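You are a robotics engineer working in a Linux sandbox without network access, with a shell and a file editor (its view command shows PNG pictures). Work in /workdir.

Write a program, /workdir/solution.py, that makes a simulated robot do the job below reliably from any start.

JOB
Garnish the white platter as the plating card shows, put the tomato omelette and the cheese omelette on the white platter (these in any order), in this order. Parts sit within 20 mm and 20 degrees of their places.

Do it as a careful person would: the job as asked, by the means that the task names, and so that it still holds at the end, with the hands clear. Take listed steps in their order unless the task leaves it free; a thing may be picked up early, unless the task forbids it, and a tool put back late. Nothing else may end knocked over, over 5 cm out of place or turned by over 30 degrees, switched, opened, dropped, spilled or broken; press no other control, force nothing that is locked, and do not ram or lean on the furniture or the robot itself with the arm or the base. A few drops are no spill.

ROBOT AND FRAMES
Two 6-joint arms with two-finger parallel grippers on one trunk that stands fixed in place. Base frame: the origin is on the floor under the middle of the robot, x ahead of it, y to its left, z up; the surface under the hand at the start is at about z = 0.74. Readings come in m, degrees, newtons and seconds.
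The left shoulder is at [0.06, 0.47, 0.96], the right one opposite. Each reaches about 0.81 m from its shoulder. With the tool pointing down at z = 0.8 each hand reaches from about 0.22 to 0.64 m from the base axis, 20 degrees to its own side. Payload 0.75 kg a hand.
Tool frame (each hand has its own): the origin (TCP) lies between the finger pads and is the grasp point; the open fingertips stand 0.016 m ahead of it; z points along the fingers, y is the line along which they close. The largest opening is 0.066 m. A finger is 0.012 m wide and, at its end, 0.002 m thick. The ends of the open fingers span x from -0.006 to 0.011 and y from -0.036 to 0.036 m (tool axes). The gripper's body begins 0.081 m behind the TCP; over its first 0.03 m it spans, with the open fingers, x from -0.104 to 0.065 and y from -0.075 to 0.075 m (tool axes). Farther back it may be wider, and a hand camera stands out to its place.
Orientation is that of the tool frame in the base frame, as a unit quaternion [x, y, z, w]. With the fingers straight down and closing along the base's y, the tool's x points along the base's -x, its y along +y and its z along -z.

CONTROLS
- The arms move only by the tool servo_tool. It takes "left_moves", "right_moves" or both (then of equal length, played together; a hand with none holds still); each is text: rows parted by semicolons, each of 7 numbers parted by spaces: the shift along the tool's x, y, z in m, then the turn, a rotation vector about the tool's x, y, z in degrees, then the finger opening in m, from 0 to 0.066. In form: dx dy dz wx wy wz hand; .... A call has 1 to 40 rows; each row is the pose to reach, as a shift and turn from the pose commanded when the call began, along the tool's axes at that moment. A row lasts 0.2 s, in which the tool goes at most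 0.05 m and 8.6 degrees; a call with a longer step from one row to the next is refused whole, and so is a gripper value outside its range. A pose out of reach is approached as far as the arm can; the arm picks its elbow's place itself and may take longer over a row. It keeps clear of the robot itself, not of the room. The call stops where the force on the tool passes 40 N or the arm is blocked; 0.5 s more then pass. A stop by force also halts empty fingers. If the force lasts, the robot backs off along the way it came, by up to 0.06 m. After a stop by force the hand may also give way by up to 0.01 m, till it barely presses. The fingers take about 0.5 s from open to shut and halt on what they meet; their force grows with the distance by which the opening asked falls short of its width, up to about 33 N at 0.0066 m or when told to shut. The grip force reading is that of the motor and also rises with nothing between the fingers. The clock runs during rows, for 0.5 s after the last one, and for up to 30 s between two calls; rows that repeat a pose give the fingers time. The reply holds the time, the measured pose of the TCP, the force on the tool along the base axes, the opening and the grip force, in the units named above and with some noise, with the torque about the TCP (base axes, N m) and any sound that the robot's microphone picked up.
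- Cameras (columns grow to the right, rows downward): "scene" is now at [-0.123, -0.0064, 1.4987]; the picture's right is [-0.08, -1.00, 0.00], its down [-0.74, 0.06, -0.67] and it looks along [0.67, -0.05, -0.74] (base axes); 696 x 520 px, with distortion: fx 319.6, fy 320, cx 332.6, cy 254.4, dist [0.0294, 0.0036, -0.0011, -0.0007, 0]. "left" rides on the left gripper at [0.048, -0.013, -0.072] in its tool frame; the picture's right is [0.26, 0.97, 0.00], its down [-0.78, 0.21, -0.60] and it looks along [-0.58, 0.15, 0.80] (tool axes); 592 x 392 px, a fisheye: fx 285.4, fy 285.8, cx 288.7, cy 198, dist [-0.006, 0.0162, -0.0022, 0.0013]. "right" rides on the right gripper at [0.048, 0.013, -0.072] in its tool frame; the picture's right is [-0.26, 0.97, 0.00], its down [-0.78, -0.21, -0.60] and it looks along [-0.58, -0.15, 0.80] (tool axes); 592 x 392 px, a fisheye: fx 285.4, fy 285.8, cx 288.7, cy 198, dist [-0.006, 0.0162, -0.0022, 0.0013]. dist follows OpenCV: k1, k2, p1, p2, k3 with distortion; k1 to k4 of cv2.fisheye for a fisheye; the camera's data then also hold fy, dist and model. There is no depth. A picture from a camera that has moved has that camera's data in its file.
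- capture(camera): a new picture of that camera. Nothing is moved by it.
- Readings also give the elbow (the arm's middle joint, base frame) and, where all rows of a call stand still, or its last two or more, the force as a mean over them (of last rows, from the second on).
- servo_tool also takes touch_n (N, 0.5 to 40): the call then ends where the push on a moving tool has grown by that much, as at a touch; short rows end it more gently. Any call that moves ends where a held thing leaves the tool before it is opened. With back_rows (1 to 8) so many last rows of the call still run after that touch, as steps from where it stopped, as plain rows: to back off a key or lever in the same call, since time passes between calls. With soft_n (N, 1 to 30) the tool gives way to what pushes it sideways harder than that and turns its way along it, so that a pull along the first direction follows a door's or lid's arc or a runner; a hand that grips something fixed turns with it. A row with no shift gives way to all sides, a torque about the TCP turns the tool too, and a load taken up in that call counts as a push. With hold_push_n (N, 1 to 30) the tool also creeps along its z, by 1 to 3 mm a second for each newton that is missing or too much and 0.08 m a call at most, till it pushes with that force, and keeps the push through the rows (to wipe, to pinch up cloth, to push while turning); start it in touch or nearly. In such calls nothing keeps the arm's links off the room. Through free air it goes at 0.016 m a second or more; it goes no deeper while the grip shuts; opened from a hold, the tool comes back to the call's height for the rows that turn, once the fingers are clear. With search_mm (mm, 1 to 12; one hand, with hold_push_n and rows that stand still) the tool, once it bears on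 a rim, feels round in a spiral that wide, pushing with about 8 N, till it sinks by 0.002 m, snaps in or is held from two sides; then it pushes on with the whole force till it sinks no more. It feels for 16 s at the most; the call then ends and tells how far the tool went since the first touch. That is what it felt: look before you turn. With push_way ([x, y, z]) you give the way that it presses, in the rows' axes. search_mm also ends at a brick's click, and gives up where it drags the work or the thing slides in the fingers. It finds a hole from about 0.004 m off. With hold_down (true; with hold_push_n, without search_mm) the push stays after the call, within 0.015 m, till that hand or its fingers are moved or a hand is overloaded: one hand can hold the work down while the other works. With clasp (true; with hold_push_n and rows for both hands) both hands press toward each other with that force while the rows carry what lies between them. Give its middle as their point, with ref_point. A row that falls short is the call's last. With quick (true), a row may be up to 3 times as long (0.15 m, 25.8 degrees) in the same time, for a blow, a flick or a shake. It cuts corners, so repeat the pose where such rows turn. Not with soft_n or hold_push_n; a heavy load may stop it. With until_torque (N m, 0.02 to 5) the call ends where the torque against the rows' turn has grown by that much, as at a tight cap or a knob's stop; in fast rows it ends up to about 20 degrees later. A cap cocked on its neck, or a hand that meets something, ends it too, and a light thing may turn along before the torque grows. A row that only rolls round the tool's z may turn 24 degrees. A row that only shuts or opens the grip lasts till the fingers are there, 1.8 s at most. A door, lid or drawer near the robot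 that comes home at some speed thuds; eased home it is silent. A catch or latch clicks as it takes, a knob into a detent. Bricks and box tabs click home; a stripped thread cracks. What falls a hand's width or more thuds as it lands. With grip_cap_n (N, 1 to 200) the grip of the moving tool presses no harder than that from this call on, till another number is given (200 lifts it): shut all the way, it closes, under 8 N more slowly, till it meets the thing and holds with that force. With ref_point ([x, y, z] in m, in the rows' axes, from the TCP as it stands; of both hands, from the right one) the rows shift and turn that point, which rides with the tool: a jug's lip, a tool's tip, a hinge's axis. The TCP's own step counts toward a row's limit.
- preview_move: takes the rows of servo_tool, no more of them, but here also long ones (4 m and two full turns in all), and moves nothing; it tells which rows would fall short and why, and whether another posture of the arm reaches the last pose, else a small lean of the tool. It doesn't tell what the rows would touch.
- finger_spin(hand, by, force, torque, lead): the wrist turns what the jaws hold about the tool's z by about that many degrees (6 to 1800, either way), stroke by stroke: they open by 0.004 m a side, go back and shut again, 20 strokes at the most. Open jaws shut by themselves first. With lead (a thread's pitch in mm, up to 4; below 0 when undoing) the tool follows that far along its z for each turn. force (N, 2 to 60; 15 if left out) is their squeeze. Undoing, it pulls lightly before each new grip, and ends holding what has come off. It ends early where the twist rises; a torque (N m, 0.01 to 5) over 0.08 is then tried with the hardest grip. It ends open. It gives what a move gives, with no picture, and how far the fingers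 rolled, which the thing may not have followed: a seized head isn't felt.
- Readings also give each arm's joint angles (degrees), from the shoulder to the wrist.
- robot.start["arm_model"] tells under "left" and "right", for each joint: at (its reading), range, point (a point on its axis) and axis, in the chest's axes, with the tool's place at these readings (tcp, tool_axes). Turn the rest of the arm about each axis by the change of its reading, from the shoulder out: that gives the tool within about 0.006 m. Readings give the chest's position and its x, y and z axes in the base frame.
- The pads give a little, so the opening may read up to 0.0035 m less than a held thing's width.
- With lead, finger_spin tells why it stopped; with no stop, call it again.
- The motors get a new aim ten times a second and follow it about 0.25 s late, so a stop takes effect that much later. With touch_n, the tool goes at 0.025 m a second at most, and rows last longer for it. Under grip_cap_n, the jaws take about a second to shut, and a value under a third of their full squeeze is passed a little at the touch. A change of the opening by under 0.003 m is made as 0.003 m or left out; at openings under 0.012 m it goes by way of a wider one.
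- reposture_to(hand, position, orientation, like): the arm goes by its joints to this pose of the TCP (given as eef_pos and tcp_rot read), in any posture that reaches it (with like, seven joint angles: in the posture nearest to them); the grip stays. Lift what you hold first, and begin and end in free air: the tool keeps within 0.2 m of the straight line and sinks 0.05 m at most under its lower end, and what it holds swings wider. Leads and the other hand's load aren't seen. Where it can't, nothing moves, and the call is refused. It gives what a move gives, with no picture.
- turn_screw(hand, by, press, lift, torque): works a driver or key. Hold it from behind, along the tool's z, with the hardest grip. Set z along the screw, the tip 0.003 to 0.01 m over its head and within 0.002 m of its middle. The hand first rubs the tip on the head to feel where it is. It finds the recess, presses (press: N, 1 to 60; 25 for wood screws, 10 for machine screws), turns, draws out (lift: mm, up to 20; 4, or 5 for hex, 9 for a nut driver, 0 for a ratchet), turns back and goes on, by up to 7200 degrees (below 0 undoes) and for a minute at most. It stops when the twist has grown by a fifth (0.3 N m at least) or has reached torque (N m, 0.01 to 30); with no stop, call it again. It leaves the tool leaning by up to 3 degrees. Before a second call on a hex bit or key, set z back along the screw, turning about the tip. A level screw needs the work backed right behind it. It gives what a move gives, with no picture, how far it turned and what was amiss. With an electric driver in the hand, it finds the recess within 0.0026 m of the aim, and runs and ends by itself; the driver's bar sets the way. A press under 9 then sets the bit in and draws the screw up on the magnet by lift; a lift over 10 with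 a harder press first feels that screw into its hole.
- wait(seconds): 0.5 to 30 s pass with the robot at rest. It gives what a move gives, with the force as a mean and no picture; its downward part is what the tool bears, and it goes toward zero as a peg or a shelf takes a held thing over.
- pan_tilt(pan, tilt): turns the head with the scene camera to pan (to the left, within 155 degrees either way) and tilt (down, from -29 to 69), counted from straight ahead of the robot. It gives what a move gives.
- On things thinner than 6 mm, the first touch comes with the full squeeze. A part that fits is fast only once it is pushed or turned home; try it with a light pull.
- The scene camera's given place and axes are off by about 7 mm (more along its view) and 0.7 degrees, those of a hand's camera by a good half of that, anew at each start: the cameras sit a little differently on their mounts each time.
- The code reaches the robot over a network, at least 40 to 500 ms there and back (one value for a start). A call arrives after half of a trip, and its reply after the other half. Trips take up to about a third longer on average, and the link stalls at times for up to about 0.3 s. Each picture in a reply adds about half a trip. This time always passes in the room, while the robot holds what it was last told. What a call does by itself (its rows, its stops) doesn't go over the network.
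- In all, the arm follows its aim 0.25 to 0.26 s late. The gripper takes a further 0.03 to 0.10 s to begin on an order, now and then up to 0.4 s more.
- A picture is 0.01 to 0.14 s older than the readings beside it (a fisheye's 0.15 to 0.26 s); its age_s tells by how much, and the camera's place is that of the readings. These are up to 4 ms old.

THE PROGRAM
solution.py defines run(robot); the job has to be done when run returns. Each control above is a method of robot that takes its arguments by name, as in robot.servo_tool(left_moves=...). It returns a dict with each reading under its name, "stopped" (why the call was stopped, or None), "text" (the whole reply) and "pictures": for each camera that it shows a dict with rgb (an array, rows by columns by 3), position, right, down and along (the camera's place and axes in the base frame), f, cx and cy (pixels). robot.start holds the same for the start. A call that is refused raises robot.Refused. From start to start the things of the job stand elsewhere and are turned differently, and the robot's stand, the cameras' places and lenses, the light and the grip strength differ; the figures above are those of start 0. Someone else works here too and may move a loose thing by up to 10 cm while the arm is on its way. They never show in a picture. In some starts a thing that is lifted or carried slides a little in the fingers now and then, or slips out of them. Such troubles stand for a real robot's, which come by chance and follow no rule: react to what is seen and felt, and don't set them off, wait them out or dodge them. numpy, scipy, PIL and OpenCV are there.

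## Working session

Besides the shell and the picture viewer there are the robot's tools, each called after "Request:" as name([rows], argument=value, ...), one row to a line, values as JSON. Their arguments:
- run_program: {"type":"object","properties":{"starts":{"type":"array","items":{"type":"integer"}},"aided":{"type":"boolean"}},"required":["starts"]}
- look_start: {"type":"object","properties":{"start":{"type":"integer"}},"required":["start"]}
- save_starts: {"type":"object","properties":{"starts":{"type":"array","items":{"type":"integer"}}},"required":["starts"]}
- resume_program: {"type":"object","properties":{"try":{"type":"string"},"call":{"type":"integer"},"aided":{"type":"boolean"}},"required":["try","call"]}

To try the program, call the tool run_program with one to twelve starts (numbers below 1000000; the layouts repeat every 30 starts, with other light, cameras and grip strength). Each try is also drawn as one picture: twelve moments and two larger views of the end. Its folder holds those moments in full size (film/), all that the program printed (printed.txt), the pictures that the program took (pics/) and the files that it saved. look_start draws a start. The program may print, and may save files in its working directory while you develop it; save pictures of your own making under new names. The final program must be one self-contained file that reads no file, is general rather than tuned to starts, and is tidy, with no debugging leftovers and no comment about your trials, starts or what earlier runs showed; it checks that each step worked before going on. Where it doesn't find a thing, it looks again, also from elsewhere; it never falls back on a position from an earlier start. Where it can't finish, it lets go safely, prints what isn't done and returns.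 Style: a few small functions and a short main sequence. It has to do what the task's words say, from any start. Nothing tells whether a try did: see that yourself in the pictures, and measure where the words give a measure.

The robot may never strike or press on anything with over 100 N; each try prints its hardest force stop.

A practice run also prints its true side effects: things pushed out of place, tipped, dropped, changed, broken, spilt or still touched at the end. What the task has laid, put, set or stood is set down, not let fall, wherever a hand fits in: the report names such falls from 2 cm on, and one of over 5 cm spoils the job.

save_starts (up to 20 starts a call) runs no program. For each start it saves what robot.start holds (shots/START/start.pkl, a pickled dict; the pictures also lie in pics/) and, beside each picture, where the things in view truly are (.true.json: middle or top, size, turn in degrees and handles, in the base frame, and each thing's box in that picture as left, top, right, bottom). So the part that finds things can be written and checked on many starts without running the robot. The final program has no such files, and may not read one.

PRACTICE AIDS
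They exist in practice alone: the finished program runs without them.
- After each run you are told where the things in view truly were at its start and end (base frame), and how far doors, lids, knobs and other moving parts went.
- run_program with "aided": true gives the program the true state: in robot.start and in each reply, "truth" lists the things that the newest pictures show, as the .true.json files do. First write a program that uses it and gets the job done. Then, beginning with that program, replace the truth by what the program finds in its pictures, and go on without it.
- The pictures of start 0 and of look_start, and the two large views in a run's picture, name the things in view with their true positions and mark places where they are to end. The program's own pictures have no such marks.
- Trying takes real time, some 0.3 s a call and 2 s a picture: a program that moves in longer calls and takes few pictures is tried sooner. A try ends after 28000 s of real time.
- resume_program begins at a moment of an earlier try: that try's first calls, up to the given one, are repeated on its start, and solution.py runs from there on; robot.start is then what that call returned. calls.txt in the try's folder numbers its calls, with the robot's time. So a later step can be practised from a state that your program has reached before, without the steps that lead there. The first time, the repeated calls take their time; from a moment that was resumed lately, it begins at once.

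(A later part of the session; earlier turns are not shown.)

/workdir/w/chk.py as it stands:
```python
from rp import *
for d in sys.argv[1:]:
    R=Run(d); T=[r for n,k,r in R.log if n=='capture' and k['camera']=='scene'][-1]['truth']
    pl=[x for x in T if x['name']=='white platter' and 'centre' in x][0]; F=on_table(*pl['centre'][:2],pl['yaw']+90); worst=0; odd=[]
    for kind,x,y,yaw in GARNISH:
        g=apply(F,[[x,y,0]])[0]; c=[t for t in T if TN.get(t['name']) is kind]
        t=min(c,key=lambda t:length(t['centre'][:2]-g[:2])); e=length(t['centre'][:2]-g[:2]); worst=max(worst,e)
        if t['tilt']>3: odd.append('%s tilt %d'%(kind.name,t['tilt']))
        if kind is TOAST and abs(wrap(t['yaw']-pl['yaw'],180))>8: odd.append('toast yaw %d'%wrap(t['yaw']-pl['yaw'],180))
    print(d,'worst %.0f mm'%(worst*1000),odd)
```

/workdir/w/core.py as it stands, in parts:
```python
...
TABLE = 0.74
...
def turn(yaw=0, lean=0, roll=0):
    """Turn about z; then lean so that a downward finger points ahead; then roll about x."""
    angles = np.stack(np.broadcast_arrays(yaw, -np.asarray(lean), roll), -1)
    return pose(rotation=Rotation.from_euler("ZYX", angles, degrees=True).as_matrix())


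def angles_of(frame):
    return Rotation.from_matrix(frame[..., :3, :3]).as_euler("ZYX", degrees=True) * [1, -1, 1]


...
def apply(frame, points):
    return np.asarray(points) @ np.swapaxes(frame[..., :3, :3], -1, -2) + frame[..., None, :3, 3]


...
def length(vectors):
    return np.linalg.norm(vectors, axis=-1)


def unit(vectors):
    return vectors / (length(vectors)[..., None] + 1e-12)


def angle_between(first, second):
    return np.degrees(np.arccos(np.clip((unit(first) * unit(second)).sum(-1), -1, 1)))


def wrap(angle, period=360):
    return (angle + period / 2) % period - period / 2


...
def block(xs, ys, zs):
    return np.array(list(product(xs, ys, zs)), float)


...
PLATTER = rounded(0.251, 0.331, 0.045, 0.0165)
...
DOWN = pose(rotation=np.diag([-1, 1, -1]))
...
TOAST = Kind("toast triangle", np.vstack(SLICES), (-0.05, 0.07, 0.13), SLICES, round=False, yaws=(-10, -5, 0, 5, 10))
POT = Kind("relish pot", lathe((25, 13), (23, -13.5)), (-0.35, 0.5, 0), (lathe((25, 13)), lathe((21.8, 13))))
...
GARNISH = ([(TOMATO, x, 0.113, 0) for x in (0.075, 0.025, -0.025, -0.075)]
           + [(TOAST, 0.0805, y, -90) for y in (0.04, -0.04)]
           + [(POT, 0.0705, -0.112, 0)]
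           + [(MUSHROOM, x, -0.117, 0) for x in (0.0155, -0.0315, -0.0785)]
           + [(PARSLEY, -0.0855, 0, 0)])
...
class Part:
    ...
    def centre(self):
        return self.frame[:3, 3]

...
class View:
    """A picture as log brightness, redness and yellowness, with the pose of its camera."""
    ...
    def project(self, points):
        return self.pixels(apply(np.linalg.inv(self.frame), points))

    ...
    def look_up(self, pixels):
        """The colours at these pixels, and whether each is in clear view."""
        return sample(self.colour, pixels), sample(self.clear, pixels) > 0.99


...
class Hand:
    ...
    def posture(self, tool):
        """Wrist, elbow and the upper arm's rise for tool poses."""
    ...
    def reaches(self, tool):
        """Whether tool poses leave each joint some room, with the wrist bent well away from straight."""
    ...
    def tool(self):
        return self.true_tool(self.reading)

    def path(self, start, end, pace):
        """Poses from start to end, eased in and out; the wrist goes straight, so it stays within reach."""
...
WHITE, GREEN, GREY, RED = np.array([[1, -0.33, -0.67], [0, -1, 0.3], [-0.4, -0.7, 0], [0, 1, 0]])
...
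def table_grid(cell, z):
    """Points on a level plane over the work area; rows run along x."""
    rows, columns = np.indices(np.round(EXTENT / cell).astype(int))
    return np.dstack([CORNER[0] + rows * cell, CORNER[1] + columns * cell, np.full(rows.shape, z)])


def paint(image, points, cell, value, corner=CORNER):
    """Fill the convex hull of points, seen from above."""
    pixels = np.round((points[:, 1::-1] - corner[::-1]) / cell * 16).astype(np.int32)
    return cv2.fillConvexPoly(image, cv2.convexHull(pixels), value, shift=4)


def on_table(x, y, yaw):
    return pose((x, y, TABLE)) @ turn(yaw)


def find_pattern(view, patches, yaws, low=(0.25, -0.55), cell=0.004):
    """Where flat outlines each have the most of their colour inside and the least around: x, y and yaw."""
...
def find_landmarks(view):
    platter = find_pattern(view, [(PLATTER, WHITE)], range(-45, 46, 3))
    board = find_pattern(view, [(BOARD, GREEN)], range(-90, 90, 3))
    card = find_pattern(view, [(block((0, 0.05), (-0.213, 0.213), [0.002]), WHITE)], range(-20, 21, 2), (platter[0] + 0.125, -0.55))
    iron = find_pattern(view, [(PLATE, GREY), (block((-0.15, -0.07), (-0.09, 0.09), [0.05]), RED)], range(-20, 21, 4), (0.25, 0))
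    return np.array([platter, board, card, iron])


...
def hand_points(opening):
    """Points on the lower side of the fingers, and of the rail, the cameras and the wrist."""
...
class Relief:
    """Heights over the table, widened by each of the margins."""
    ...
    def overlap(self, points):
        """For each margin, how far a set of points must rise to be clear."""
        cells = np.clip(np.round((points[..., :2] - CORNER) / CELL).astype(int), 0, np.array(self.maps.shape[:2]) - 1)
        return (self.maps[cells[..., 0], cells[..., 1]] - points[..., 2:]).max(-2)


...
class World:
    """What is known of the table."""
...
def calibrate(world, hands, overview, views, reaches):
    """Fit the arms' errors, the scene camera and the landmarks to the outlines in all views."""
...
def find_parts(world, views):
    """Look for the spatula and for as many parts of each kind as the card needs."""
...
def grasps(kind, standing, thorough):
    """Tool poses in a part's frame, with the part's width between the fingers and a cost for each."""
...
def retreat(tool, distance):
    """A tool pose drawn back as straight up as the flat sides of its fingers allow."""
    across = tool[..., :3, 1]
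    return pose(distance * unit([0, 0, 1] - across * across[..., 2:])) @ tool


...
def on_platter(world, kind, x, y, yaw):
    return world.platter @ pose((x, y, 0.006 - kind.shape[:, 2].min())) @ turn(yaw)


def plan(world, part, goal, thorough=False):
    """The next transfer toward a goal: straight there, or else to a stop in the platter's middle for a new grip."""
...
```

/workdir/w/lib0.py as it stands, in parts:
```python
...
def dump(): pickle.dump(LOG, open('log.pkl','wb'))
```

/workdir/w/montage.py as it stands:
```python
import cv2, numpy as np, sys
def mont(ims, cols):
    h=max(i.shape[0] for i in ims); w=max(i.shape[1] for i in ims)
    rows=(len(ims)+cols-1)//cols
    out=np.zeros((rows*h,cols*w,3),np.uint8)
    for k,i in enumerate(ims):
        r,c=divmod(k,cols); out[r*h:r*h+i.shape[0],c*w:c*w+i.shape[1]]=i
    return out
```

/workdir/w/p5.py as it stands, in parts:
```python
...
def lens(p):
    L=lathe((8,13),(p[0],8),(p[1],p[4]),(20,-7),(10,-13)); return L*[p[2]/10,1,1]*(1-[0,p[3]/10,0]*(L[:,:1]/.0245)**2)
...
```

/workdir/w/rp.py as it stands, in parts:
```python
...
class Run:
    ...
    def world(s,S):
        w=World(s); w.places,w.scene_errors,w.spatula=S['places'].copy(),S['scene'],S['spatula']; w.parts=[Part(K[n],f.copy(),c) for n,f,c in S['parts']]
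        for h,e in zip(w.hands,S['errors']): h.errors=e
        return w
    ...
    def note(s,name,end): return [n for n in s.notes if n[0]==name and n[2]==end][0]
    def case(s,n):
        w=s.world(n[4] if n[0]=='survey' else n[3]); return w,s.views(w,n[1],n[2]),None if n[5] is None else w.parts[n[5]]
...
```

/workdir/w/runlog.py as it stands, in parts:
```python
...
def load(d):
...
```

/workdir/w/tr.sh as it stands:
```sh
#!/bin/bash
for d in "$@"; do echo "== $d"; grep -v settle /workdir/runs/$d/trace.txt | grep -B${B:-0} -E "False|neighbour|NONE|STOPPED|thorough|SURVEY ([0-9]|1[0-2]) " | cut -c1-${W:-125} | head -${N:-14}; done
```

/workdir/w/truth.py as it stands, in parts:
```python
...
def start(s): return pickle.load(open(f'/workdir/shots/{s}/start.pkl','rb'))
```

```bash
cd /workdir/w; python chk.py 023_start{77,78,80,81,82,86,87,88,209}; ./tr.sh 023_start{77,78,80,81,82,86,87,88,209}; cat rp.py; cat r1.py
```

```text
023_start77 worst 3 mm []
023_start78 worst 265 mm []
023_start80 worst 5 mm []
023_start81 worst 8 mm []
023_start82 worst 4 mm []
023_start86 worst 3 mm []
023_start87 worst 4 mm []
023_start88 worst 3 mm []
023_start209 worst 3 mm []
== 023_start77
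 261     neighbour parsley tuft 0.00 [ 622 -387  754] t0 y0
 261 inspect mushroom False 0.95 [ 541 -447  762] t0 y-2
== 023_start78
== 023_start80
== 023_start81
  82   put False
--
 147   pick False open 62.9 width 43.2
--
 369   plan thorough NONE
 369   plan NONE
== 023_start82
== 023_start86
  43 inspect tomato slice False 0.96 [ 392 -304  759] t0 y2
== 023_start87
 200   STOPPED stopped in row 6 (right hand): the held thing left the tool; the commanded pose is now the measured one
 202   pick False open 0.0 width 50.0
== 023_start88
== 023_start209
 198   STOPPED stopped in row 2 (right hand): the held thing left the tool; the commanded pose is now the measured one
"""Offline replay of notes in new-style logs."""
from core import *
import core,time,sys
from r1 import pics,mont
from multiprocessing import Pool
K={k.name:k for k in (TOMATO,TOAST,POT,MUSHROOM,PARSLEY,OMELETTE)}
TN={'tomato slice':TOMATO,'toast triangle':TOAST,'blue relish pot':POT,'grilled mushroom':MUSHROOM,'parsley tuft':PARSLEY,'tomato omelette':OMELETTE,'cheese omelette':OMELETTE}
def tilt(f): return np.degrees(np.arccos(np.clip(f[2,2],-1,1)))
class Run:
    def __init__(s,d): s.d=d; s.P,s.start,s.log,s.notes=pics(d)
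    def world(s,S):
        w=World(s); w.places,w.scene_errors,w.spatula=S['places'].copy(),S['scene'],S['spatula']; w.parts=[Part(K[n],f.copy(),c) for n,f,c in S['parts']]
        for h,e in zip(w.hands,S['errors']): h.errors=e
        return w
    def views(s,w,n0,n1):
        out=[]; H={h.side:h for h in w.hands}
        for i in range(max(n0-6,0),n1):
            n,kw,r=s.log[i]
            if n=='capture' and i>=n0:
                c=kw['camera']; pic=dict(r['pictures'][c],rgb=cv2.imread(s.P[i+1])[...,::-1].copy()); v=View(pic,H.get(c)); v.call=i+1
                if c=='scene': v.frame=v.given@nudge(w.scene_errors)
                out.append(v)
            elif 'left_eef_pos' in r:
                for h in w.hands: h.read(r)
        return out
    def note(s,name,end): return [n for n in s.notes if n[0]==name and n[2]==end][0]
    def case(s,n):
        w=s.world(n[4] if n[0]=='survey' else n[3]); return w,s.views(w,n[1],n[2]),None if n[5] is None else w.parts[n[5]]
def crop(v,c,half=80,zoom=1.3):
    p=v.project(np.array([c]))[0]; M=np.array([[zoom,0,zoom*(half-p[0])],[0,zoom,zoom*(half-p[1])]])
    return cv2.warpAffine(v.lens['rgb'][...,::-1].copy(),M,(int(round(2*half*zoom)),)*2,flags=cv2.INTER_CUBIC),M
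def show(v,p,half=70,size=260,gam=.8,text=''):
    im,M=crop(v,p.centre,half,size/2/half); im=(255*(im/255.)**gam).astype(np.uint8)
    for q in np.vstack(v.outline(p.kind,p.frame)): cv2.circle(im,tuple(((M@[*q,1])*16).astype(int)),12,(255,255,0),-1,cv2.LINE_AA,4)
    cv2.putText(im,text,(2,14),0,.45,(255,0,0),1); return im
def torgb(c):
    g=c[...,0]-(c[...,1]-c[...,2])/3; return np.clip(np.exp(np.dstack([g-c[...,2],g,g+c[...,1]]))-10,0,255).astype(np.uint8)
import sys,pickle,glob,os,cv2,numpy as np
from montage import mont
def pics(d):
    d='/workdir/runs/'+d; st,log,notes=pickle.load(open(d+'/log.pkl','rb'))
    fs=[f for f in sorted(glob.glob(d+'/pics/*.png'),key=lambda f:int(os.path.basename(f).split('_')[0])) if not os.path.basename(f).startswith('000')]
    ids=[i+1 for i,(n,kw,r) in enumerate(log) if n=='capture']; fs=fs[len(fs)-len(ids):]
    return dict(zip(ids,fs)),st,log,notes
if __name__=='__main__':
    P,*_=pics(sys.argv[1]); ims=[]
    for a in sys.argv[2:]:
        i=max(k for k in P if k<=int(a)); im=cv2.imread(P[i]); im=cv2.resize((255*(im/255.)**.8).astype(np.uint8),(592,392)); cv2.putText(im,str(i),(4,20),0,.7,(255,255,255),2); ims.append(im)
    cv2.imwrite('m0.png',mont(ims,min(len(ims),2 if len(ims)<=4 else 3)))
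```

```bash
cd /workdir/w; cat > p1.py <<'E'
from rp import *
ims=[]
for d,end in (('023_start75',206),('023_start83',390)):
    R=Run(d); n=R.note('survey',end); w,vs,_=R.case(n)
    v=vs[0]; v.frame=v.given; pl=find_landmarks(v); print(pl.round(3), n[4]['places'].round(3), n[3]['places'].round(3),sep='\n')
    im=v.lens['rgb'][...,::-1].copy(); im=cv2.resize(im,None,fx=2,fy=2,interpolation=cv2.INTER_CUBIC)
    for q in v.project(apply(on_table(*pl[0]),PLATTER)): cv2.circle(im,tuple((q*2).astype(int)),2,(255,0,0),-1)
    ims.append(im[250:750,300:1100])
cv2.imwrite('m0.png',np.vstack(ims))
E
python p1.py; ls ../runs/023_start85/pics | head -50 | tr '\n' ' '; free -m
```

```text
[[ 0.426 -0.112 15.   ]
 [ 0.486 -0.384 -3.   ]
 [ 0.698 -0.116  0.   ]
 [ 0.49   0.256  0.   ]]
[[ 0.41  -0.12  -2.697]
 [ 0.46  -0.372  0.443]
 [ 0.648 -0.095  0.432]
 [ 0.454  0.25   0.713]]
[[ 0.412 -0.048 -2.72 ]
 [ 0.46  -0.371  0.59 ]
 [ 0.647 -0.094  0.472]
 [ 0.454  0.249  0.897]]
[[ 0.382 -0.016  0.   ]
 [ 0.462 -0.376  0.   ]
 [ 0.67  -0.112  0.   ]
 [ 0.474  0.26   0.   ]]
[[ 0.416 -0.019  0.536]
 [ 0.455 -0.375  0.227]
 [ 0.644 -0.099 -0.053]
 [ 0.453  0.244  0.037]]
[[ 0.419 -0.072  0.278]
 [ 0.455 -0.376 -0.065]
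 [ 0.645 -0.101 -0.298]
 [ 0.457  0.244  0.358]]
000_left.json 000_left.png 000_right.json 000_right.png 000_scene.json 000_scene.png 005_scene.json 005_scene.png 007_left.json 007_left.png 010_left.json 010_left.png 012_left.json 012_left.png 015_left.json 015_left.png 017_left.json 017_left.png 020_left.json 020_left.png 024_right.json 024_right.png 026_right.json 026_right.png 028_right.json 028_right.png 031_right.json 031_right.png 033_right.json 033_right.png 035_right.json 035_right.png 038_right.json 038_right.png 040_right.json 040_right.png 043_right.json 043_right.png 045_right.json 045_right.png 047_right.json 047_right.png                total        used        free      shared  buff/cache   available
Mem:            3984         421        3104          13         691        3563
Swap:              0           0           0
```

View /workdir/w/m0.png

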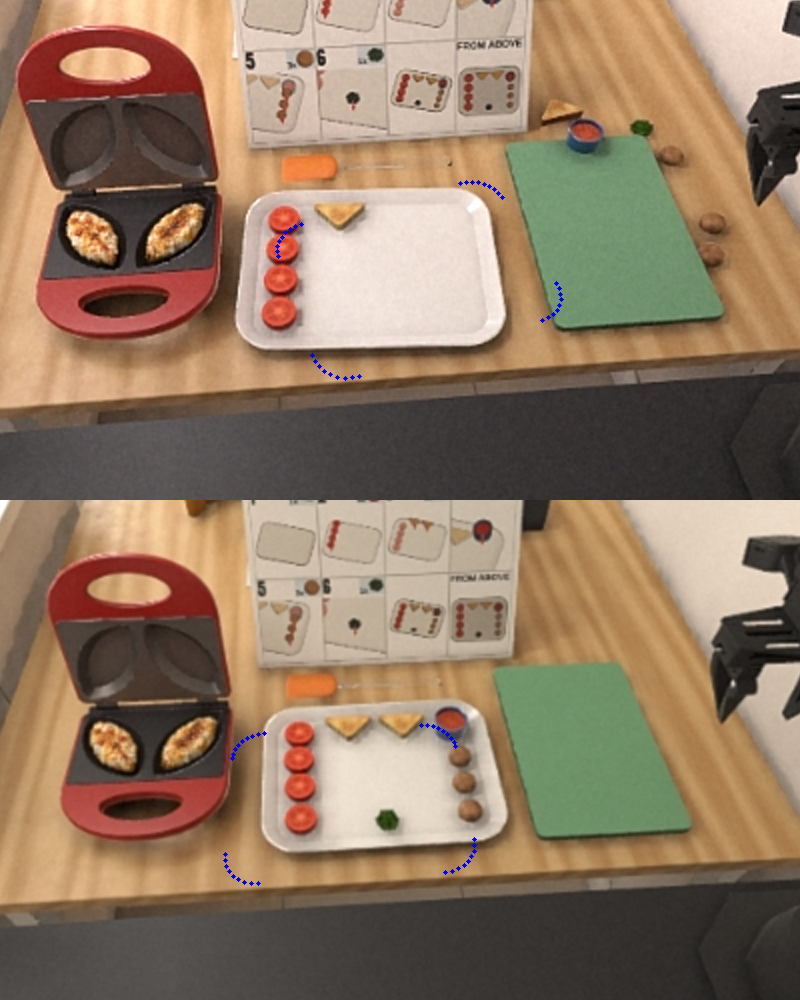

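```bash
cd /workdir/w; cat > p2.py <<'E'
from rp import *
ims=[]
for d,end in (('023_start75',206),('023_start83',390)):
    R=Run(d); n=R.note('survey',end); w,vs,_=R.case(n)
    v=vs[0]; v.frame=v.given; cell=.004
    grid=table_grid(cell,TABLE+.0165); image=v.look_up(v.project(grid))[0]@WHITE; med=np.median(image); image=np.maximum(image,med)
    inside=paint(np.zeros((129,129)),PLATTER,cell,1,np.full(2,-64*cell)); around=cv2.dilate(inside,np.ones((7,7)))-inside
    sc=cv2.filter2D(image,-1,inside/inside.sum()-around/around.sum()); i=np.unravel_index(sc.argmax(),sc.shape); print(med,sc.max(),grid[i],image.max())
    ims.append(cv2.resize(np.hstack([(image-med)*250,sc*500])[::-1,::-1].clip(0,255).astype(np.uint8),None,fx=2,fy=2))
    print(find_pattern(v,[(PLATTER,WHITE)],range(-45,46,3)))
    print(R.log[v.call-1][2]['pictures']['scene'].get('age_s'), R.log[v.call-2][0], R.log[v.call-2][2]['time_s'],R.log[v.call-1][2]['time_s'])
cv2.imwrite('m0.png',np.vstack(ims))
E
python p2.py
```

```text
4.66777097299695 0.3910583259949495 [ 0.438  -0.1     0.7565] 5.564197238809429
[np.float64(0.42600000000000005), np.float64(-0.11199999999999999), 15]Traceback (most recent call last):
  File "/workdir/w/p2.py", line 11, in <module>
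    print(R.log[v.call-1][2]['pictures']['scene'].get('age_s'), R.log[v.call-2][0], R.log[v.call-2][2]['time_s'],R.log[v.call-1][2]['time_s'])
                                                                                                                 ~~~~~~~~~~~~~~~~~~^^^^^^^^^^
KeyError: 'time_s'
```

View /workdir/w/m0.png

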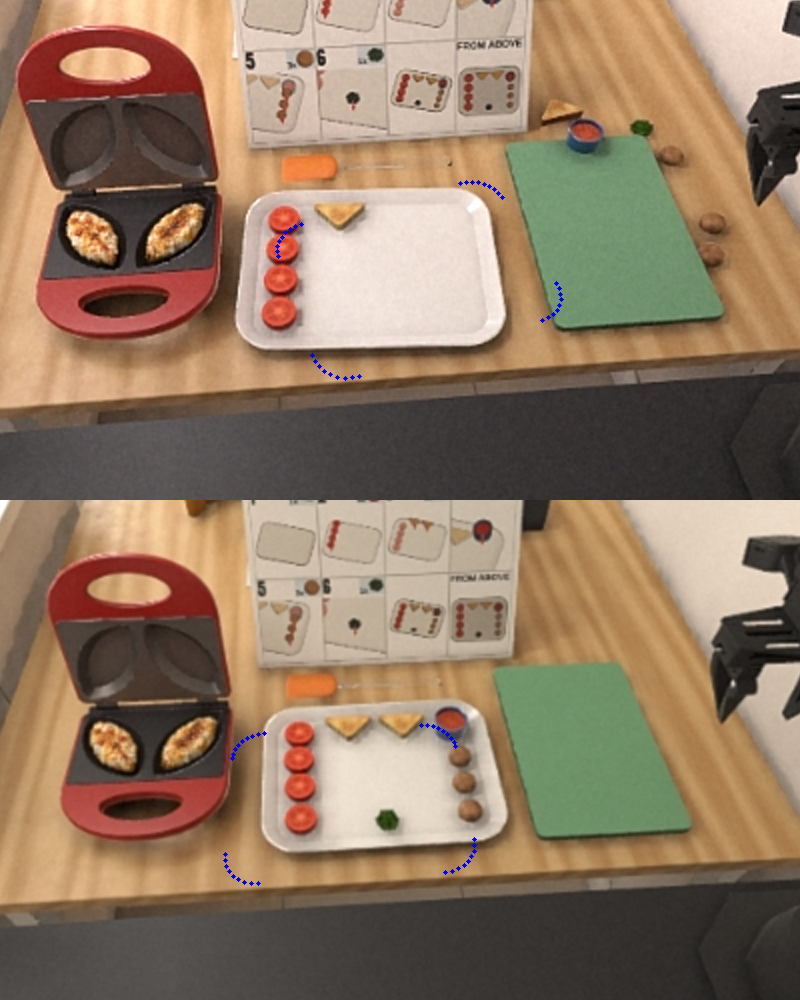

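```bash
cd /workdir/w; sed -i '/age_s/d' p2.py; python p2.py
```

```text
4.66777097299695 0.3910583259949495 [ 0.438  -0.1     0.7565] 5.564197238809429
[np.float64(0.42600000000000005), np.float64(-0.11199999999999999), 15]
4.605008474830538 0.3235629074022907 [ 0.382  -0.016   0.7565] 5.4398059115558866
[np.float64(0.382), np.float64(-0.015999999999999903), 0]
```

View /workdir/w/m0.png

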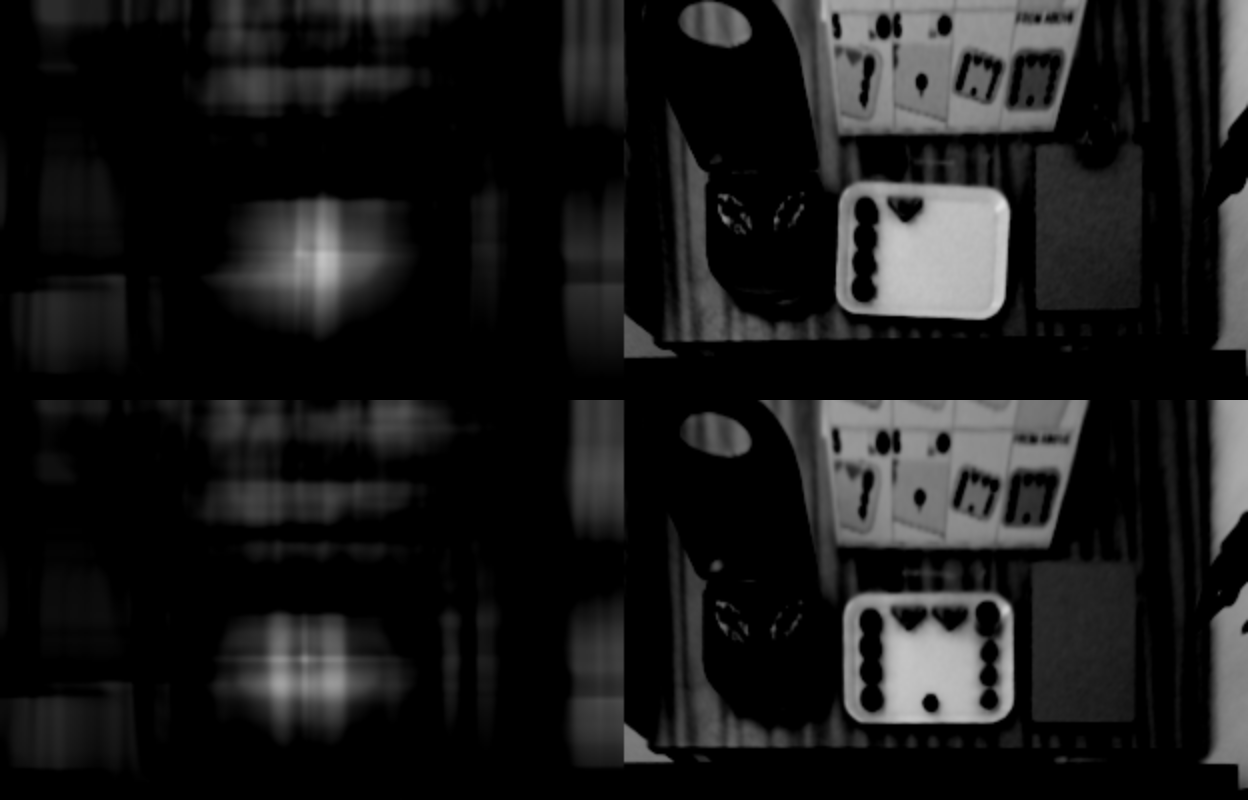

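```bash
cd /workdir/w; cat > p3.py <<'E'
from rp import *
import glob,os,pickle
C=[]
for d in sorted(glob.glob('/workdir/runs/*/log.pkl')):
    d=os.path.basename(os.path.dirname(d))
    try: R=Run(d)
    except Exception as e: continue
    for i,(n,k,r) in enumerate(R.log):
        if n=='capture' and k['camera']=='scene' and r.get('truth'):
            T=r['truth']; pl=[x for x in T if x['name']=='white platter' and 'centre' in x]; bo=[x for x in T if x['name'].startswith('green garn') and 'centre' in x]
            ref=[x for x in R.notes if x[0]=='survey']
            if pl and ref and isinstance(ref[0][4],dict): C.append((d,i+1,dict(r['pictures']['scene'],rgb=cv2.imread(R.P[i+1])[...,::-1].copy()),[*pl[0]['centre'][:2],wrap(pl[0]['yaw']+90,180)],ref[0][4]['places']))
print(len(C)); pickle.dump(C,open('scenes.pkl','wb'))
E
python p3.py
```

```text
Traceback (most recent call last):
  File "/workdir/w/p3.py", line 12, in <module>
    if pl and ref and isinstance(ref[0][4],dict): C.append((d,i+1,dict(r['pictures']['scene'],rgb=cv2.imread(R.P[i+1])[...,::-1].copy()),[*pl[0]['centre'][:2],wrap(pl[0]['yaw']+90,180)],ref[0][4]['places']))
                                                                                                             ~~~^^^^^
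KeyError: 531
```

Request:
save_starts(starts=[85])

```text
shots/85: start.pkl, pics/000_scene.true.json, pics/000_right.true.json, pics/000_left.true.json
```

```bash
cd /workdir/w; sed -i 's/if pl and ref and isinstance/if i+1 in R.P and "scene" in R.P[i+1] and pl and ref and isinstance/' p3.py; python p3.py
cat > p4.py <<'E'
from rp import *
import pickle,json,glob,resource
class Rb: start=pickle.load(open('/workdir/shots/85/start.pkl','rb'))
w=World(Rb); H={h.side:h for h in w.hands}; vs=[]
for f in sorted(glob.glob('/workdir/runs/023_start85/pics/*.png'))[3:]:
    j=json.load(open(f[:-3]+'json')); c=f.split('_')[-1][:-4]; j['rgb']=cv2.imread(f)[...,::-1].copy(); j.setdefault('f',j.get('fx')); vs.append(View(j,H.get(c)))
ov=vs.pop(0); w.places=find_landmarks(ov); print(w.places,len(vs))
for h in w.hands:
    own=[v for v in vs if v.hand is h]; h.fingers=View(dict(own[0].lens,rgb=np.max([v.lens['rgb'] for v in own],0)))
t=time.time(); calibrate(w,w.hands,ov,vs,(40,30,20,14,10,6,4,3)); print(w.places,time.time()-t,resource.getrusage(0).ru_maxrss)
find_parts(w,[ov]+vs); print([(p.kind.name,p.centre.round(3)) for p in w.parts],time.time()-t,resource.getrusage(0).ru_maxrss)
E
timeout 300 python p4.py
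```

```text
136
[[ 0.398 -0.04   3.   ]
 [ 0.45  -0.368  0.   ]
 [ 0.642 -0.096  0.   ]
 [ 0.45   0.256  0.   ]] 17
[[ 0.40759147 -0.04587158  1.50718555]
 [ 0.45971371 -0.3743941  -0.15508306]
 [ 0.6503801  -0.09911962 -0.27840861]
 [ 0.46117729  0.24549763  0.21191255]] 3.5038602352142334 280428
[('relish pot', array([ 0.656, -0.419,  0.754])), ('parsley tuft', array([ 0.66 , -0.361,  0.75 ])), ('tomato slice', array([ 0.468, -0.408,  0.76 ])), ('tomato slice', array([ 0.438, -0.539,  0.747])), ('tomato slice', array([ 0.345, -0.43 ,  0.759])), ('tomato slice', array([ 0.411, -0.307,  0.759])), ('omelette', array([0.464, 0.194, 0.787])), ('omelette', array([0.459, 0.296, 0.788])), ('toast triangle', array([ 0.482, -0.303,  0.76 ])), ('toast triangle', array([ 0.554, -0.376,  0.76 ])), ('mushroom', array([ 0.551, -0.513,  0.744])), ('mushroom', array([ 0.276, -0.345,  0.75 ])), ('mushroom', array([ 0.335, -0.508,  0.748]))] 15.000359058380127 580724
```

```bash
cd /workdir/w; python r1.py 023_start75 166 168; cat > p5.py <<'E'
from rp import *
import resource
R=Run('023_start75'); n=R.note('inspect',168); w=R.world(n[4]); p=w.parts[n[5]]; print(p.centre,angles_of(p.frame))
goal=on_platter(w,*GARNISH[5])
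def go(txt):
    t=time.time(); tr=plan(w,p,goal); print(txt,tr.cost,None if tr.pick is None else angles_of(tr.pick@DOWN).round(),'%.1fs'%(time.time()-t),resource.getrusage(0).ru_maxrss)
go('all')
pot=[x for x in w.parts if x.kind is POT][0]; w.parts.remove(pot); go('no pot')
E
python p5.py
```

```text
[ 0.68794723 -0.35955276  0.74639792] [1.04308386e+02 3.23372307e-05 3.81705550e-05]
all inf None 1.3s 146256
no pot inf None 1.2s 146288
```

View /workdir/w/m0.png

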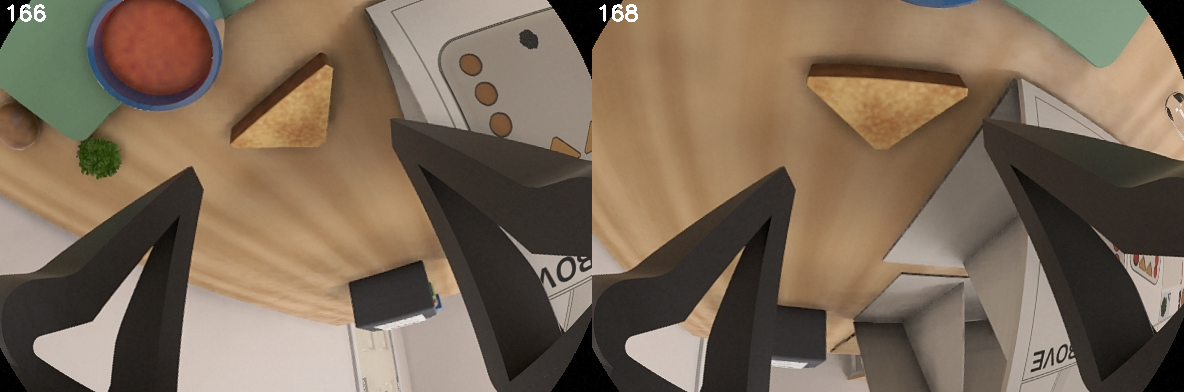

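```bash
cd /workdir/w; cat > p6.py <<'E'
from rp import *
R=Run('023_start75'); n=R.note('inspect',168); w=R.world(n[4]); p=w.parts[n[5]]
m=R.start['arm_model']['right']; print(m['range'],m['at'])
h=w.hands[1]; print(h.errors.round(3)); rel=Relief(w,without=p)
tools,widths,cost=grasps(TOAST,False,True)
ways=block([0],[0],(-24,-20,-16,-8,0,8,16,20,24)); picks=(p.frame@turn(*ways.T))[:,None]@tools
def parts(tool):
    wrist,elbow,rise=h.posture(tool); span,forearm=length(wrist-h.shoulder),unit(wrist-elbow); hinge=unit(np.cross(forearm,tool[...,:3,2]))
    bend,roll=angle_between(forearm,tool[...,:3,2]),angle_between(hinge,np.cross([0,0,1],wrist-h.shoulder)); twist=wrap(angles_of(tool@DOWN)[...,0]-h.facing)
    spin=wrap(np.degrees(np.arctan2((hinge*tool[...,:3,0]).sum(-1),(hinge*tool[...,:3,1]).sum(-1)))+twist)-twist
    return span,rise+h.errors[7]+h.errors[12]*(span-.33),bend,roll,spin,twist
for i,wy in enumerate(ways):
    T=picks[i]; ok=(T[:,2,2]<-.55); r=ok&h.reaches(T)&h.reaches(retreat(T,.035))
    f,b=hand_points(0); f2,_=hand_points(.046)
    fo=rel.overlap(apply(T,f2))[:,0]; bo=rel.overlap(apply(T,b))[:,-2]
    free=ok&(fo<-.0005)&(bo<-.002)
    print(wy[2],'reach',r.sum(),'free',free.sum(),'both',(r&free).sum(),'reach&fingers',(r&(fo<-.0005)).sum(),'reach&body',(r&(bo<-.002)).sum())
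    P=np.array(parts(T)).T
    k=np.where(free&(P[:,0]<.605))[0]
    for j in k[np.argsort(P[k,3])][:3]: print('    ',angles_of(T[j]@DOWN).round(),P[j].round(3),widths[j].round(3),cost[j].round(1))
E
python p6.py
```

```text
[[-175.0, 175.0], [-104.0, 70.0], [0.0, 0.0], [2.0, 178.0], [-175.0, 175.0], [-105.0, 126.0], [-175.0, 175.0]] [13.1, -3.4, 0.0, 90.31, -0.15, 93.78, 12.98]
[-2.000e-03 -0.000e+00  8.000e-03  2.460e-01  8.200e-02 -7.200e-02
  5.400e-01 -3.200e-02 -1.170e-01  1.680e-01 -1.600e+00  1.540e-01
  5.670e-01 -2.018e+00]
-24.0 reach 786 free 0 both 0 reach&fingers 0 reach&body 452
-20.0 reach 755 free 0 both 0 reach&fingers 0 reach&body 393
-16.0 reach 660 free 0 both 0 reach&fingers 0 reach&body 280
-8.0 reach 269 free 12 both 0 reach&fingers 1 reach&body 65
0.0 reach 84 free 122 both 0 reach&fingers 0 reach&body 0
     [-106.  -24.   -0.] [   0.602    4.3     74.737   23.488  104.165 -130.692] 0.044 3.5
     [-106.  -24.   -0.] [   0.602    4.747   74.668   23.507  104.052 -130.692] 0.044 4.6
     [74. 28.  0.] [  0.6     5.993  72.297  27.894 -78.59   49.308] 0.044 4.6
8.0 reach 0 free 0 both 0 reach&fingers 0 reach&body 0
16.0 reach 0 free 0 both 0 reach&fingers 0 reach&body 0
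20.0 reach 0 free 0 both 0 reach&fingers 0 reach&body 0
24.0 reach 0 free 0 both 0 reach&fingers 0 reach&body 0
```

```bash
cd /workdir/w; for d in 023_start75 023_start87 023_start209 023_start81; do echo == $d; grep -B7 -A5 -E "STOPPED|put False|pick False" ../runs/$d/trace.txt | cut -c1-150 | head -30; done; cat r2.py
```

```text
== 023_start75
 242 inspect relish pot True 1.17 [ 609 -379  765] t0 y0
 242   plan r c0.0 pick [ 611 -377  781] [30  8  0] o66 | place [27  8  0] o60 goal [ 475 -235  760] t0 y27
 246       settle 3 [-0.3 -0.  -1.1] lead [ 1.6 -1.9 -0. ] o65.9
 247     hover 1.29 [-0.2 -0.2  0.8]
 249       settle 2 [ 1.  -0.5 -0.1] lead [-1.8 -1.4 -2.4] o65.9
 251       settle 2 [ 0.3 -0.5  0.5] lead [-2.4 -0.5 -4.1] o65.9
 253   pick True open 48.6 width 50.0
 253   STOPPED stopped in row 7 (right hand): the held thing left the tool; the commanded pose is now the measured one
 257   put False
 261 inspect relish pot False 1.17 [ 609 -379  765] t0 y0
 299 SURVEY 13 [ 0.4124 -0.047  -2.7192] rel1.11 par0.91 tom0.89 tom0.84 tom0.86 tom0.81 ome0.75 ome0.79 toa0.95 toa0.81 mus0.88 mus0.87 mus0.87 undon
 303 inspect relish pot True 1.25 [ 547 -308  765] t0 y0
 303   plan thorough NONE
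 303   plan NONE
== 023_start87
 185 inspect toast triangle True 0.94 [486 -98 753] t0 y-86
 189 inspect relish pot True 1.15 [ 567 -313  766] t0 y3
 189   plan r c0.0 pick [ 570 -312  782] [18  8  0] o66 | place [18  8  0] o60 goal [ 481 -170  760] t0 y18
 191       settle 1 [-0.3 -0.4  0.2] lead [ 1.5  1.7 -1. ] o65.5
 192     hover 1.25 [ 0.4  0.2 -0.5]
 196       settle 4 [ 0.   0.3 -2.5] lead [-1.8 -0.1  1.9] o65.5
 199       settle 3 [-0.   0.1  0.8] lead [-2.8 -1.  -3.8] o65.5
 200   STOPPED stopped in row 6 (right hand): the held thing left the tool; the commanded pose is now the measured one
 202   pick False open 0.0 width 50.0
 240 SURVEY 13 [ 0.4049 -0.0638  3.2859] rel0.78 par0.92 tom0.80 tom0.71 tom0.74 tom0.60 ome0.78 ome0.65 toa0.71 toa0.71 mus0.88 mus0.75 mus0.58 undon
 244 inspect relish pot True 0.87 [ 564 -323  764] t0 y-7
 244   plan r c0.0 pick [ 567 -321  781] [23  8  0] o66 | place [18  8  0] o60 goal [ 482 -172  760] t0 y18
 246       settle 1 [-0.3  0.2 -0.6] lead [ 1.2  1.2 -3.5] o65.8
 247     hover 1.28 [0.3 0.2 0.3]
== 023_start209
 181 inspect toast triangle True 0.97 [541 -24 751] t0 y-93
 185 inspect toast triangle True 0.84 [ 697 -425  746] t0 y-95
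 185   plan r c7.8 pick [ 694 -438  760] [54 24  0] o56 | place [55 24  0] o54 goal [ 535 -106  753] t0 y-94
 190       settle 4 [1.5 0.2 3.2] lead [ 0.4 -4.   7.9] o57.2
 191     hover 0.90 [-0.1  1.3  0.1]
 195       settle 4 [-0.1 -0.9 -0.6] lead [-0.7 -0.6  1.4] o57.2
 198       settle 3 [-0.1 -0.3  1.1] lead [-0.3  0.7 -1.1] o57.2
 198   STOPPED stopped in row 2 (right hand): the held thing left the tool; the commanded pose is now the measured one
 201   pick True open 42.1 width 44.5
 206       settle 4 [ 0.2 -0.6 -1.5] lead [-5.3  2.6 -4.5] o42.1
 209       settle 3 [-0.1 -0.6  0.4] lead [-5.3  3.4 -7.3] o41.9
 211   put True
 215 inspect toast triangle True 0.96 [ 536 -113  753] t2 y-111
== 023_start81
  71 inspect tomato slice True 0.83 [ 279 -387  756] t0 y-1
  71   plan r c2.1 pick [ 279 -387  773] [89 16  0] o63 | place [30 16  0] o53 goal [430  33 752] t0 y30
  73       settle 1 [0.6 0.6 0.8] lead [-3.7 -2.6 -3.9] o62.1
  74     hover 0.60 [ 0.4  0.7 -0.2]
  76       settle 2 [ 1.   0.3 -0.5] lead [-5.7 -2.3 -3.1] o62.1
  77       settle 1 [0.6 0.2 0.6] lead [-6.3 -2.6 -3.7] o62.1
  79   pick True open 11.9 width 43.2
  82   put False
  86 inspect tomato slice True 0.88 [ 272 -386  749] t0 y2
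  86   plan r c2.6 pick [ 275 -385  761] [3 0 0] o63 | place [45  8  0] o53 goal [430  33 752] t0 y45
  88       settle 1 [-0.3 -0.3  0.2] lead [ 1.4  0.7 -1.8] o62.9
  89     hover 0.86 [-0.1  0.7 -0.6]
  93       settle 4 [-0.4  1.  -0.8] lead [-3.4 -3.  -1.3] o62.9
--
 126   pick True open 38.3 width 43.2
 131       settle 4 [ 1.1  0.  -1.7] lead [-3.2  2.5  3.9] o38.3
 135       settle 4 [ 0.9  0.6 -0.2] lead [-5.6  0.2 -1. ] o38.3
 137   put True
 141 inspect tomato slice True 0.85 [381  32 754] t0 y28
 145 inspect tomato slice True 0.84 [ 474 -568  748] t0 y8
 145   plan r c0.8 pick [ 475 -566  762] [53  8  0] o63 | place [30  8  0] o53 goal [330  32 752] t0 y30
 147   pick False open 62.9 width 43.2
 185 SURVEY 13 [ 0.4061 -0.0822  0.1697] rel0.85 par0.68 tom0.99 tom0.79 tom0.72 tom0.65 ome0.56 ome0.62 toa0.93 toa0.73 mus0.94 mus0.91 mus0.81 undon
 189 inspect tomato slice True 0.86 [ 474 -569  747] t0 y4
 189   plan r c0.8 pick [ 475 -569  761] [5 8 0] o63 | place [30  8  0] o53 goal [331  31 752] t0 y30
 190       settle 0 [-0.2 -0.4  0.8] lead [ 0.3  0.4 -0.8] o62.9
 191     hover 0.96 [ 0.6  0.5 -0.9]
from r1 import *
st,log,notes=pickle.load(open('/workdir/runs/'+sys.argv[1]+'/log.pkl','rb')); side=sys.argv[2]
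for a in sys.argv[3:]:
  lo,hi=map(int,a.split('-'))
  for i in range(lo,hi+1):
    n,kw,r=log[i-1]
    if n=='servo_tool':
        rows=kw[side+'_moves'].split(';') if side+'_moves' in kw else ['0']
        om=[x['centre'] for x in r.get('truth',[]) if x['name'].endswith('omelette')]
        print(i,'t%.1f'%r['time_s'],len(rows),'g',rows[-1].split()[-1],np.round(np.array(r[side+'_eef_pos'])*1000,1),'F',r[side+'_contact_force'],'o',r[side+'_opening'],'gf',r[side+'_gripper_force'],om or '')
    else: print(i,n)
```

```bash
cd /workdir/w; python r2.py 023_start75 right 251-257 | cut -c1-130; echo; python r2.py 023_start87 right 196-202| cut -c1-130; echo; python r2.py 023_start209 right 197-202| cut -c1-130;  echo; python r2.py 023_start81 right 76-82 146-147| cut -c1-130; python - <<'E'
import pickle
for d,i in (('023_start87',200),('023_start75',253),('023_start209',198)):
    st,log,notes=pickle.load(open('/workdir/runs/'+d+'/log.pkl','rb'))
    for k in (i,i+1): print(d,k,log[k-1][2]['text'][:330].replace('\n',' | '))
E
```

```text
251 t444.7 3 g 0.06600 [ 605.5 -383.1  781.8] F [0.6, 0.4, 1.5] o 0.0659 gf 0.1 [[0.455, 0.296, 0.787], [0.455, 0.193, 0.788]]
252 t446.9 2 g 0.00000 [ 603.6 -382.3  779.3] F [-1.2, -0.6, 3.2] o 0.0486 gf 5.5 [[0.455, 0.296, 0.787], [0.455, 0.193, 0.788]]
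253 t448.7 6 g 0.00000 [ 599.3 -382.5  797.6] F [1.4, 0.8, -3.9] o 0.0486 gf 5.0 [[0.455, 0.296, 0.787], [0.455, 0.193, 0.788]]
254 t451.2 11 g 0.00000 [ 492.6 -261.9  796.5] F [-1.0, -0.2, 0.0] o 0.0304 gf 0.0 [[0.455, 0.296, 0.787], [0.455, 0.193, 0.788]]
255 wait
256 t454.7 2 g 0.06000 [ 492.9 -261.7  796.3] F [-0.7, -0.8, -0.7] o 0.06 gf 0.0 [[0.455, 0.296, 0.787], [0.455, 0.193, 0.788]]
257 t456.5 6 g 0.06000 [ 488.4 -263.9  835.6] F [1.1, 0.6, -3.3] o 0.06 gf 0.0 [[0.455, 0.296, 0.787], [0.455, 0.193, 0.788]]

196 t349.5 3 g 0.06600 [ 571.4 -313.6  785.5] F [1.7, 1.4, -0.5] o 0.0655 gf 0.0 [[0.455, 0.296, 0.787], [0.455, 0.193, 0.788]]
197 t350.7 3 g 0.06600 [ 572.  -313.4  785.1] F [2.3, 1.6, 0.2] o 0.0655 gf 0.1 [[0.455, 0.296, 0.787], [0.455, 0.193, 0.788]]
198 t351.9 3 g 0.06600 [ 572.3 -313.4  783.9] F [1.0, 0.6, 1.7] o 0.0655 gf 0.0 [[0.455, 0.296, 0.787], [0.455, 0.193, 0.788]]
199 t353.1 3 g 0.06600 [ 571.4 -313.8  781.8] F [1.6, 0.4, 0.8] o 0.0655 gf 0.1 [[0.455, 0.296, 0.787], [0.455, 0.193, 0.788]]
200 t355.8 2 g 0.00000 [ 571.2 -313.7  781.1] F [1.8, 0.2, 4.3] o 0.0491 gf 3.6 [[0.455, 0.296, 0.787], [0.455, 0.193, 0.788]]
201 t358.4 6 g 0.00000 [ 565.7 -315.9  802.2] F [-3.6, -1.4, 0.1] o 0.0341 gf 0.0 [[0.455, 0.296, 0.787], [0.455, 0.193, 0.788]]
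202 wait

197 t374.9 3 g 0.05646 [ 695.3 -424.9  756.3] F [2.9, -0.8, 1.4] o 0.0572 gf 0.0 [[0.505, 0.296, 0.787], [0.505, 0.193, 0.788]]
198 t376.2 3 g 0.05646 [ 695.2 -424.7  756. ] F [-0.5, 0.8, 0.1] o 0.0572 gf 0.1 [[0.505, 0.296, 0.787], [0.505, 0.193, 0.788]]
199 t378.6 2 g 0.00000 [ 695.6 -423.7  755.8] F [4.2, 0.1, 0.7] o 0.0421 gf 3.3 [[0.505, 0.296, 0.787], [0.505, 0.193, 0.788]]
200 wait
201 t382.6 5 g 0.00000 [ 692.5 -425.7  777. ] F [8.3, 0.2, -3.4] o 0.0421 gf 3.0 [[0.505, 0.296, 0.787], [0.505, 0.193, 0.788]]
202 t387.2 19 g 0.00000 [ 527.7 -106.8  793.2] F [-1.2, -1.8, 1.6] o 0.0421 gf 2.8 [[0.505, 0.296, 0.787], [0.505, 0.193, 0.788]]

76 t158.6 3 g 0.06320 [ 278.8 -386.5  777.6] F [1.5, -1.2, 1.4] o 0.0621 gf 0.1 [[0.455, 0.296, 0.787], [0.455, 0.193, 0.788]]
77 t160.0 3 g 0.06320 [ 278.5 -386.5  771.8] F [1.6, -0.2, 1.1] o 0.0621 gf 0.0 [[0.455, 0.296, 0.787], [0.455, 0.193, 0.788]]
78 t166.1 2 g 0.00000 [ 277.2 -387.1  771.6] F [-0.5, -0.3, 3.6] o 0.0322 gf 4.0 [[0.455, 0.296, 0.787], [0.455, 0.193, 0.788]]
79 t168.3 6 g 0.00000 [ 275.2 -386.8  804.1] F [0.2, -0.5, -4.0] o 0.0119 gf 0.1 [[0.455, 0.296, 0.787], [0.455, 0.193, 0.788]]
80 t173.4 20 g 0.00000 [431.7  29.1 792.8] F [-4.6, -6.8, 0.9] o 0.0 gf 0.0 [[0.455, 0.296, 0.787], [0.455, 0.193, 0.788]]
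81 t175.4 2 g 0.05320 [431.3  29.3 792.6] F [0.2, -0.7, 0.6] o 0.0531 gf 0.0 [[0.455, 0.296, 0.787], [0.455, 0.193, 0.788]]
82 t177.5 6 g 0.05320 [429.5  24.5 819.6] F [-0.3, 0.2, -3.4] o 0.0531 gf 0.1 [[0.455, 0.296, 0.787], [0.455, 0.193, 0.788]]
146 t301.8 32 g 0.06320 [ 463.6 -571.1 1228.4] F [-5.8, 2.2, -6.3] o 0.0629 gf 0.1 [[0.455, 0.296, 0.787], [0.455, 0.193, 0.788]]
147 wait
023_start87 200 time_s: 355.8 | left_eef_pos: [0.2877, 0.4365, 0.9989] | left_tcp_rot: [-0.003, 1.0, -0.009, 0.003] | left_contact_force: [-1.0, -0.4, -0.2] | left_mean force: [-0.02, -0.03, -0.03] | left_moment: [-0.04, 0.0, -0.02] | left_opening: 0.066 | left_gripper_force: 0.0 | left_joint angles: [7.5, -23.6, 0.0, 125.1, 1.0, 78.0, 7.6] | left_elbow: [-0.005
023_start87 201 time_s: 358.4 | left_eef_pos: [0.2877, 0.4365, 0.9989] | left_tcp_rot: [-0.003, 1.0, -0.009, 0.003] | left_contact_force: [-0.1, 0.9, 0.3] | left_moment: [0.0, 0.0, 0.02] | left_opening: 0.066 | left_gripper_force: 0.1 | left_joint angles: [7.5, -23.6, 0.0, 125.1, 1.0, 78.0, 7.6] | left_elbow: [-0.0051, 0.4789, 1.259] | right_eef_pos: [0.5657, -0
023_start75 253 time_s: 448.7 | left_eef_pos: [0.2891, 0.4364, 1.0] | left_tcp_rot: [0.016, 1.0, -0.007, 0.004] | left_contact_force: [0.2, -0.1, 0.7] | left_moment: [-0.02, -0.01, 0.01] | left_opening: 0.066 | left_gripper_force: 0.1 | left_joint angles: [7.7, -23.4, 0.0, 124.8, 0.7, 78.0, 5.7] | left_elbow: [-0.0041, 0.4789, 1.2591] | right_eef_pos: [0.5993, -
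023_start75 254 time_s: 451.2 | left_eef_pos: [0.2891, 0.4364, 1.0] | left_tcp_rot: [0.016, 1.0, -0.007, 0.004] | left_contact_force: [-0.4, 0.0, -0.2] | left_moment: [-0.01, -0.01, 0.0] | left_opening: 0.066 | left_gripper_force: 0.1 | left_joint angles: [7.7, -23.4, 0.0, 124.8, 0.7, 78.0, 5.7] | left_elbow: [-0.0041, 0.4789, 1.2591] | right_eef_pos: [0.4926, -
023_start209 198 time_s: 376.2 | left_eef_pos: [0.2883, 0.4366, 1.0001] | left_tcp_rot: [0.001, 1.0, -0.008, 0.0] | left_contact_force: [0.0, -0.8, 0.2] | left_moment: [-0.01, -0.01, 0.0] | left_opening: 0.066 | left_gripper_force: 0.0 | left_joint angles: [7.6, -23.3, 0.0, 124.6, 0.9, 78.5, 7.2] | left_elbow: [-0.003, 0.478, 1.2589] | right_eef_pos: [0.6952, -0.
023_start209 199 time_s: 378.6 | left_eef_pos: [0.2883, 0.4366, 1.0001] | left_tcp_rot: [0.001, 1.0, -0.008, 0.0] | left_contact_force: [0.3, 0.8, 0.1] | left_mean force: [-0.07, 0.03, -0.1] | left_moment: [0.02, 0.0, -0.02] | left_opening: 0.066 | left_gripper_force: 0.0 | left_joint angles: [7.6, -23.3, 0.0, 124.6, 0.9, 78.5, 7.2] | left_elbow: [-0.003, 0.478, 
```

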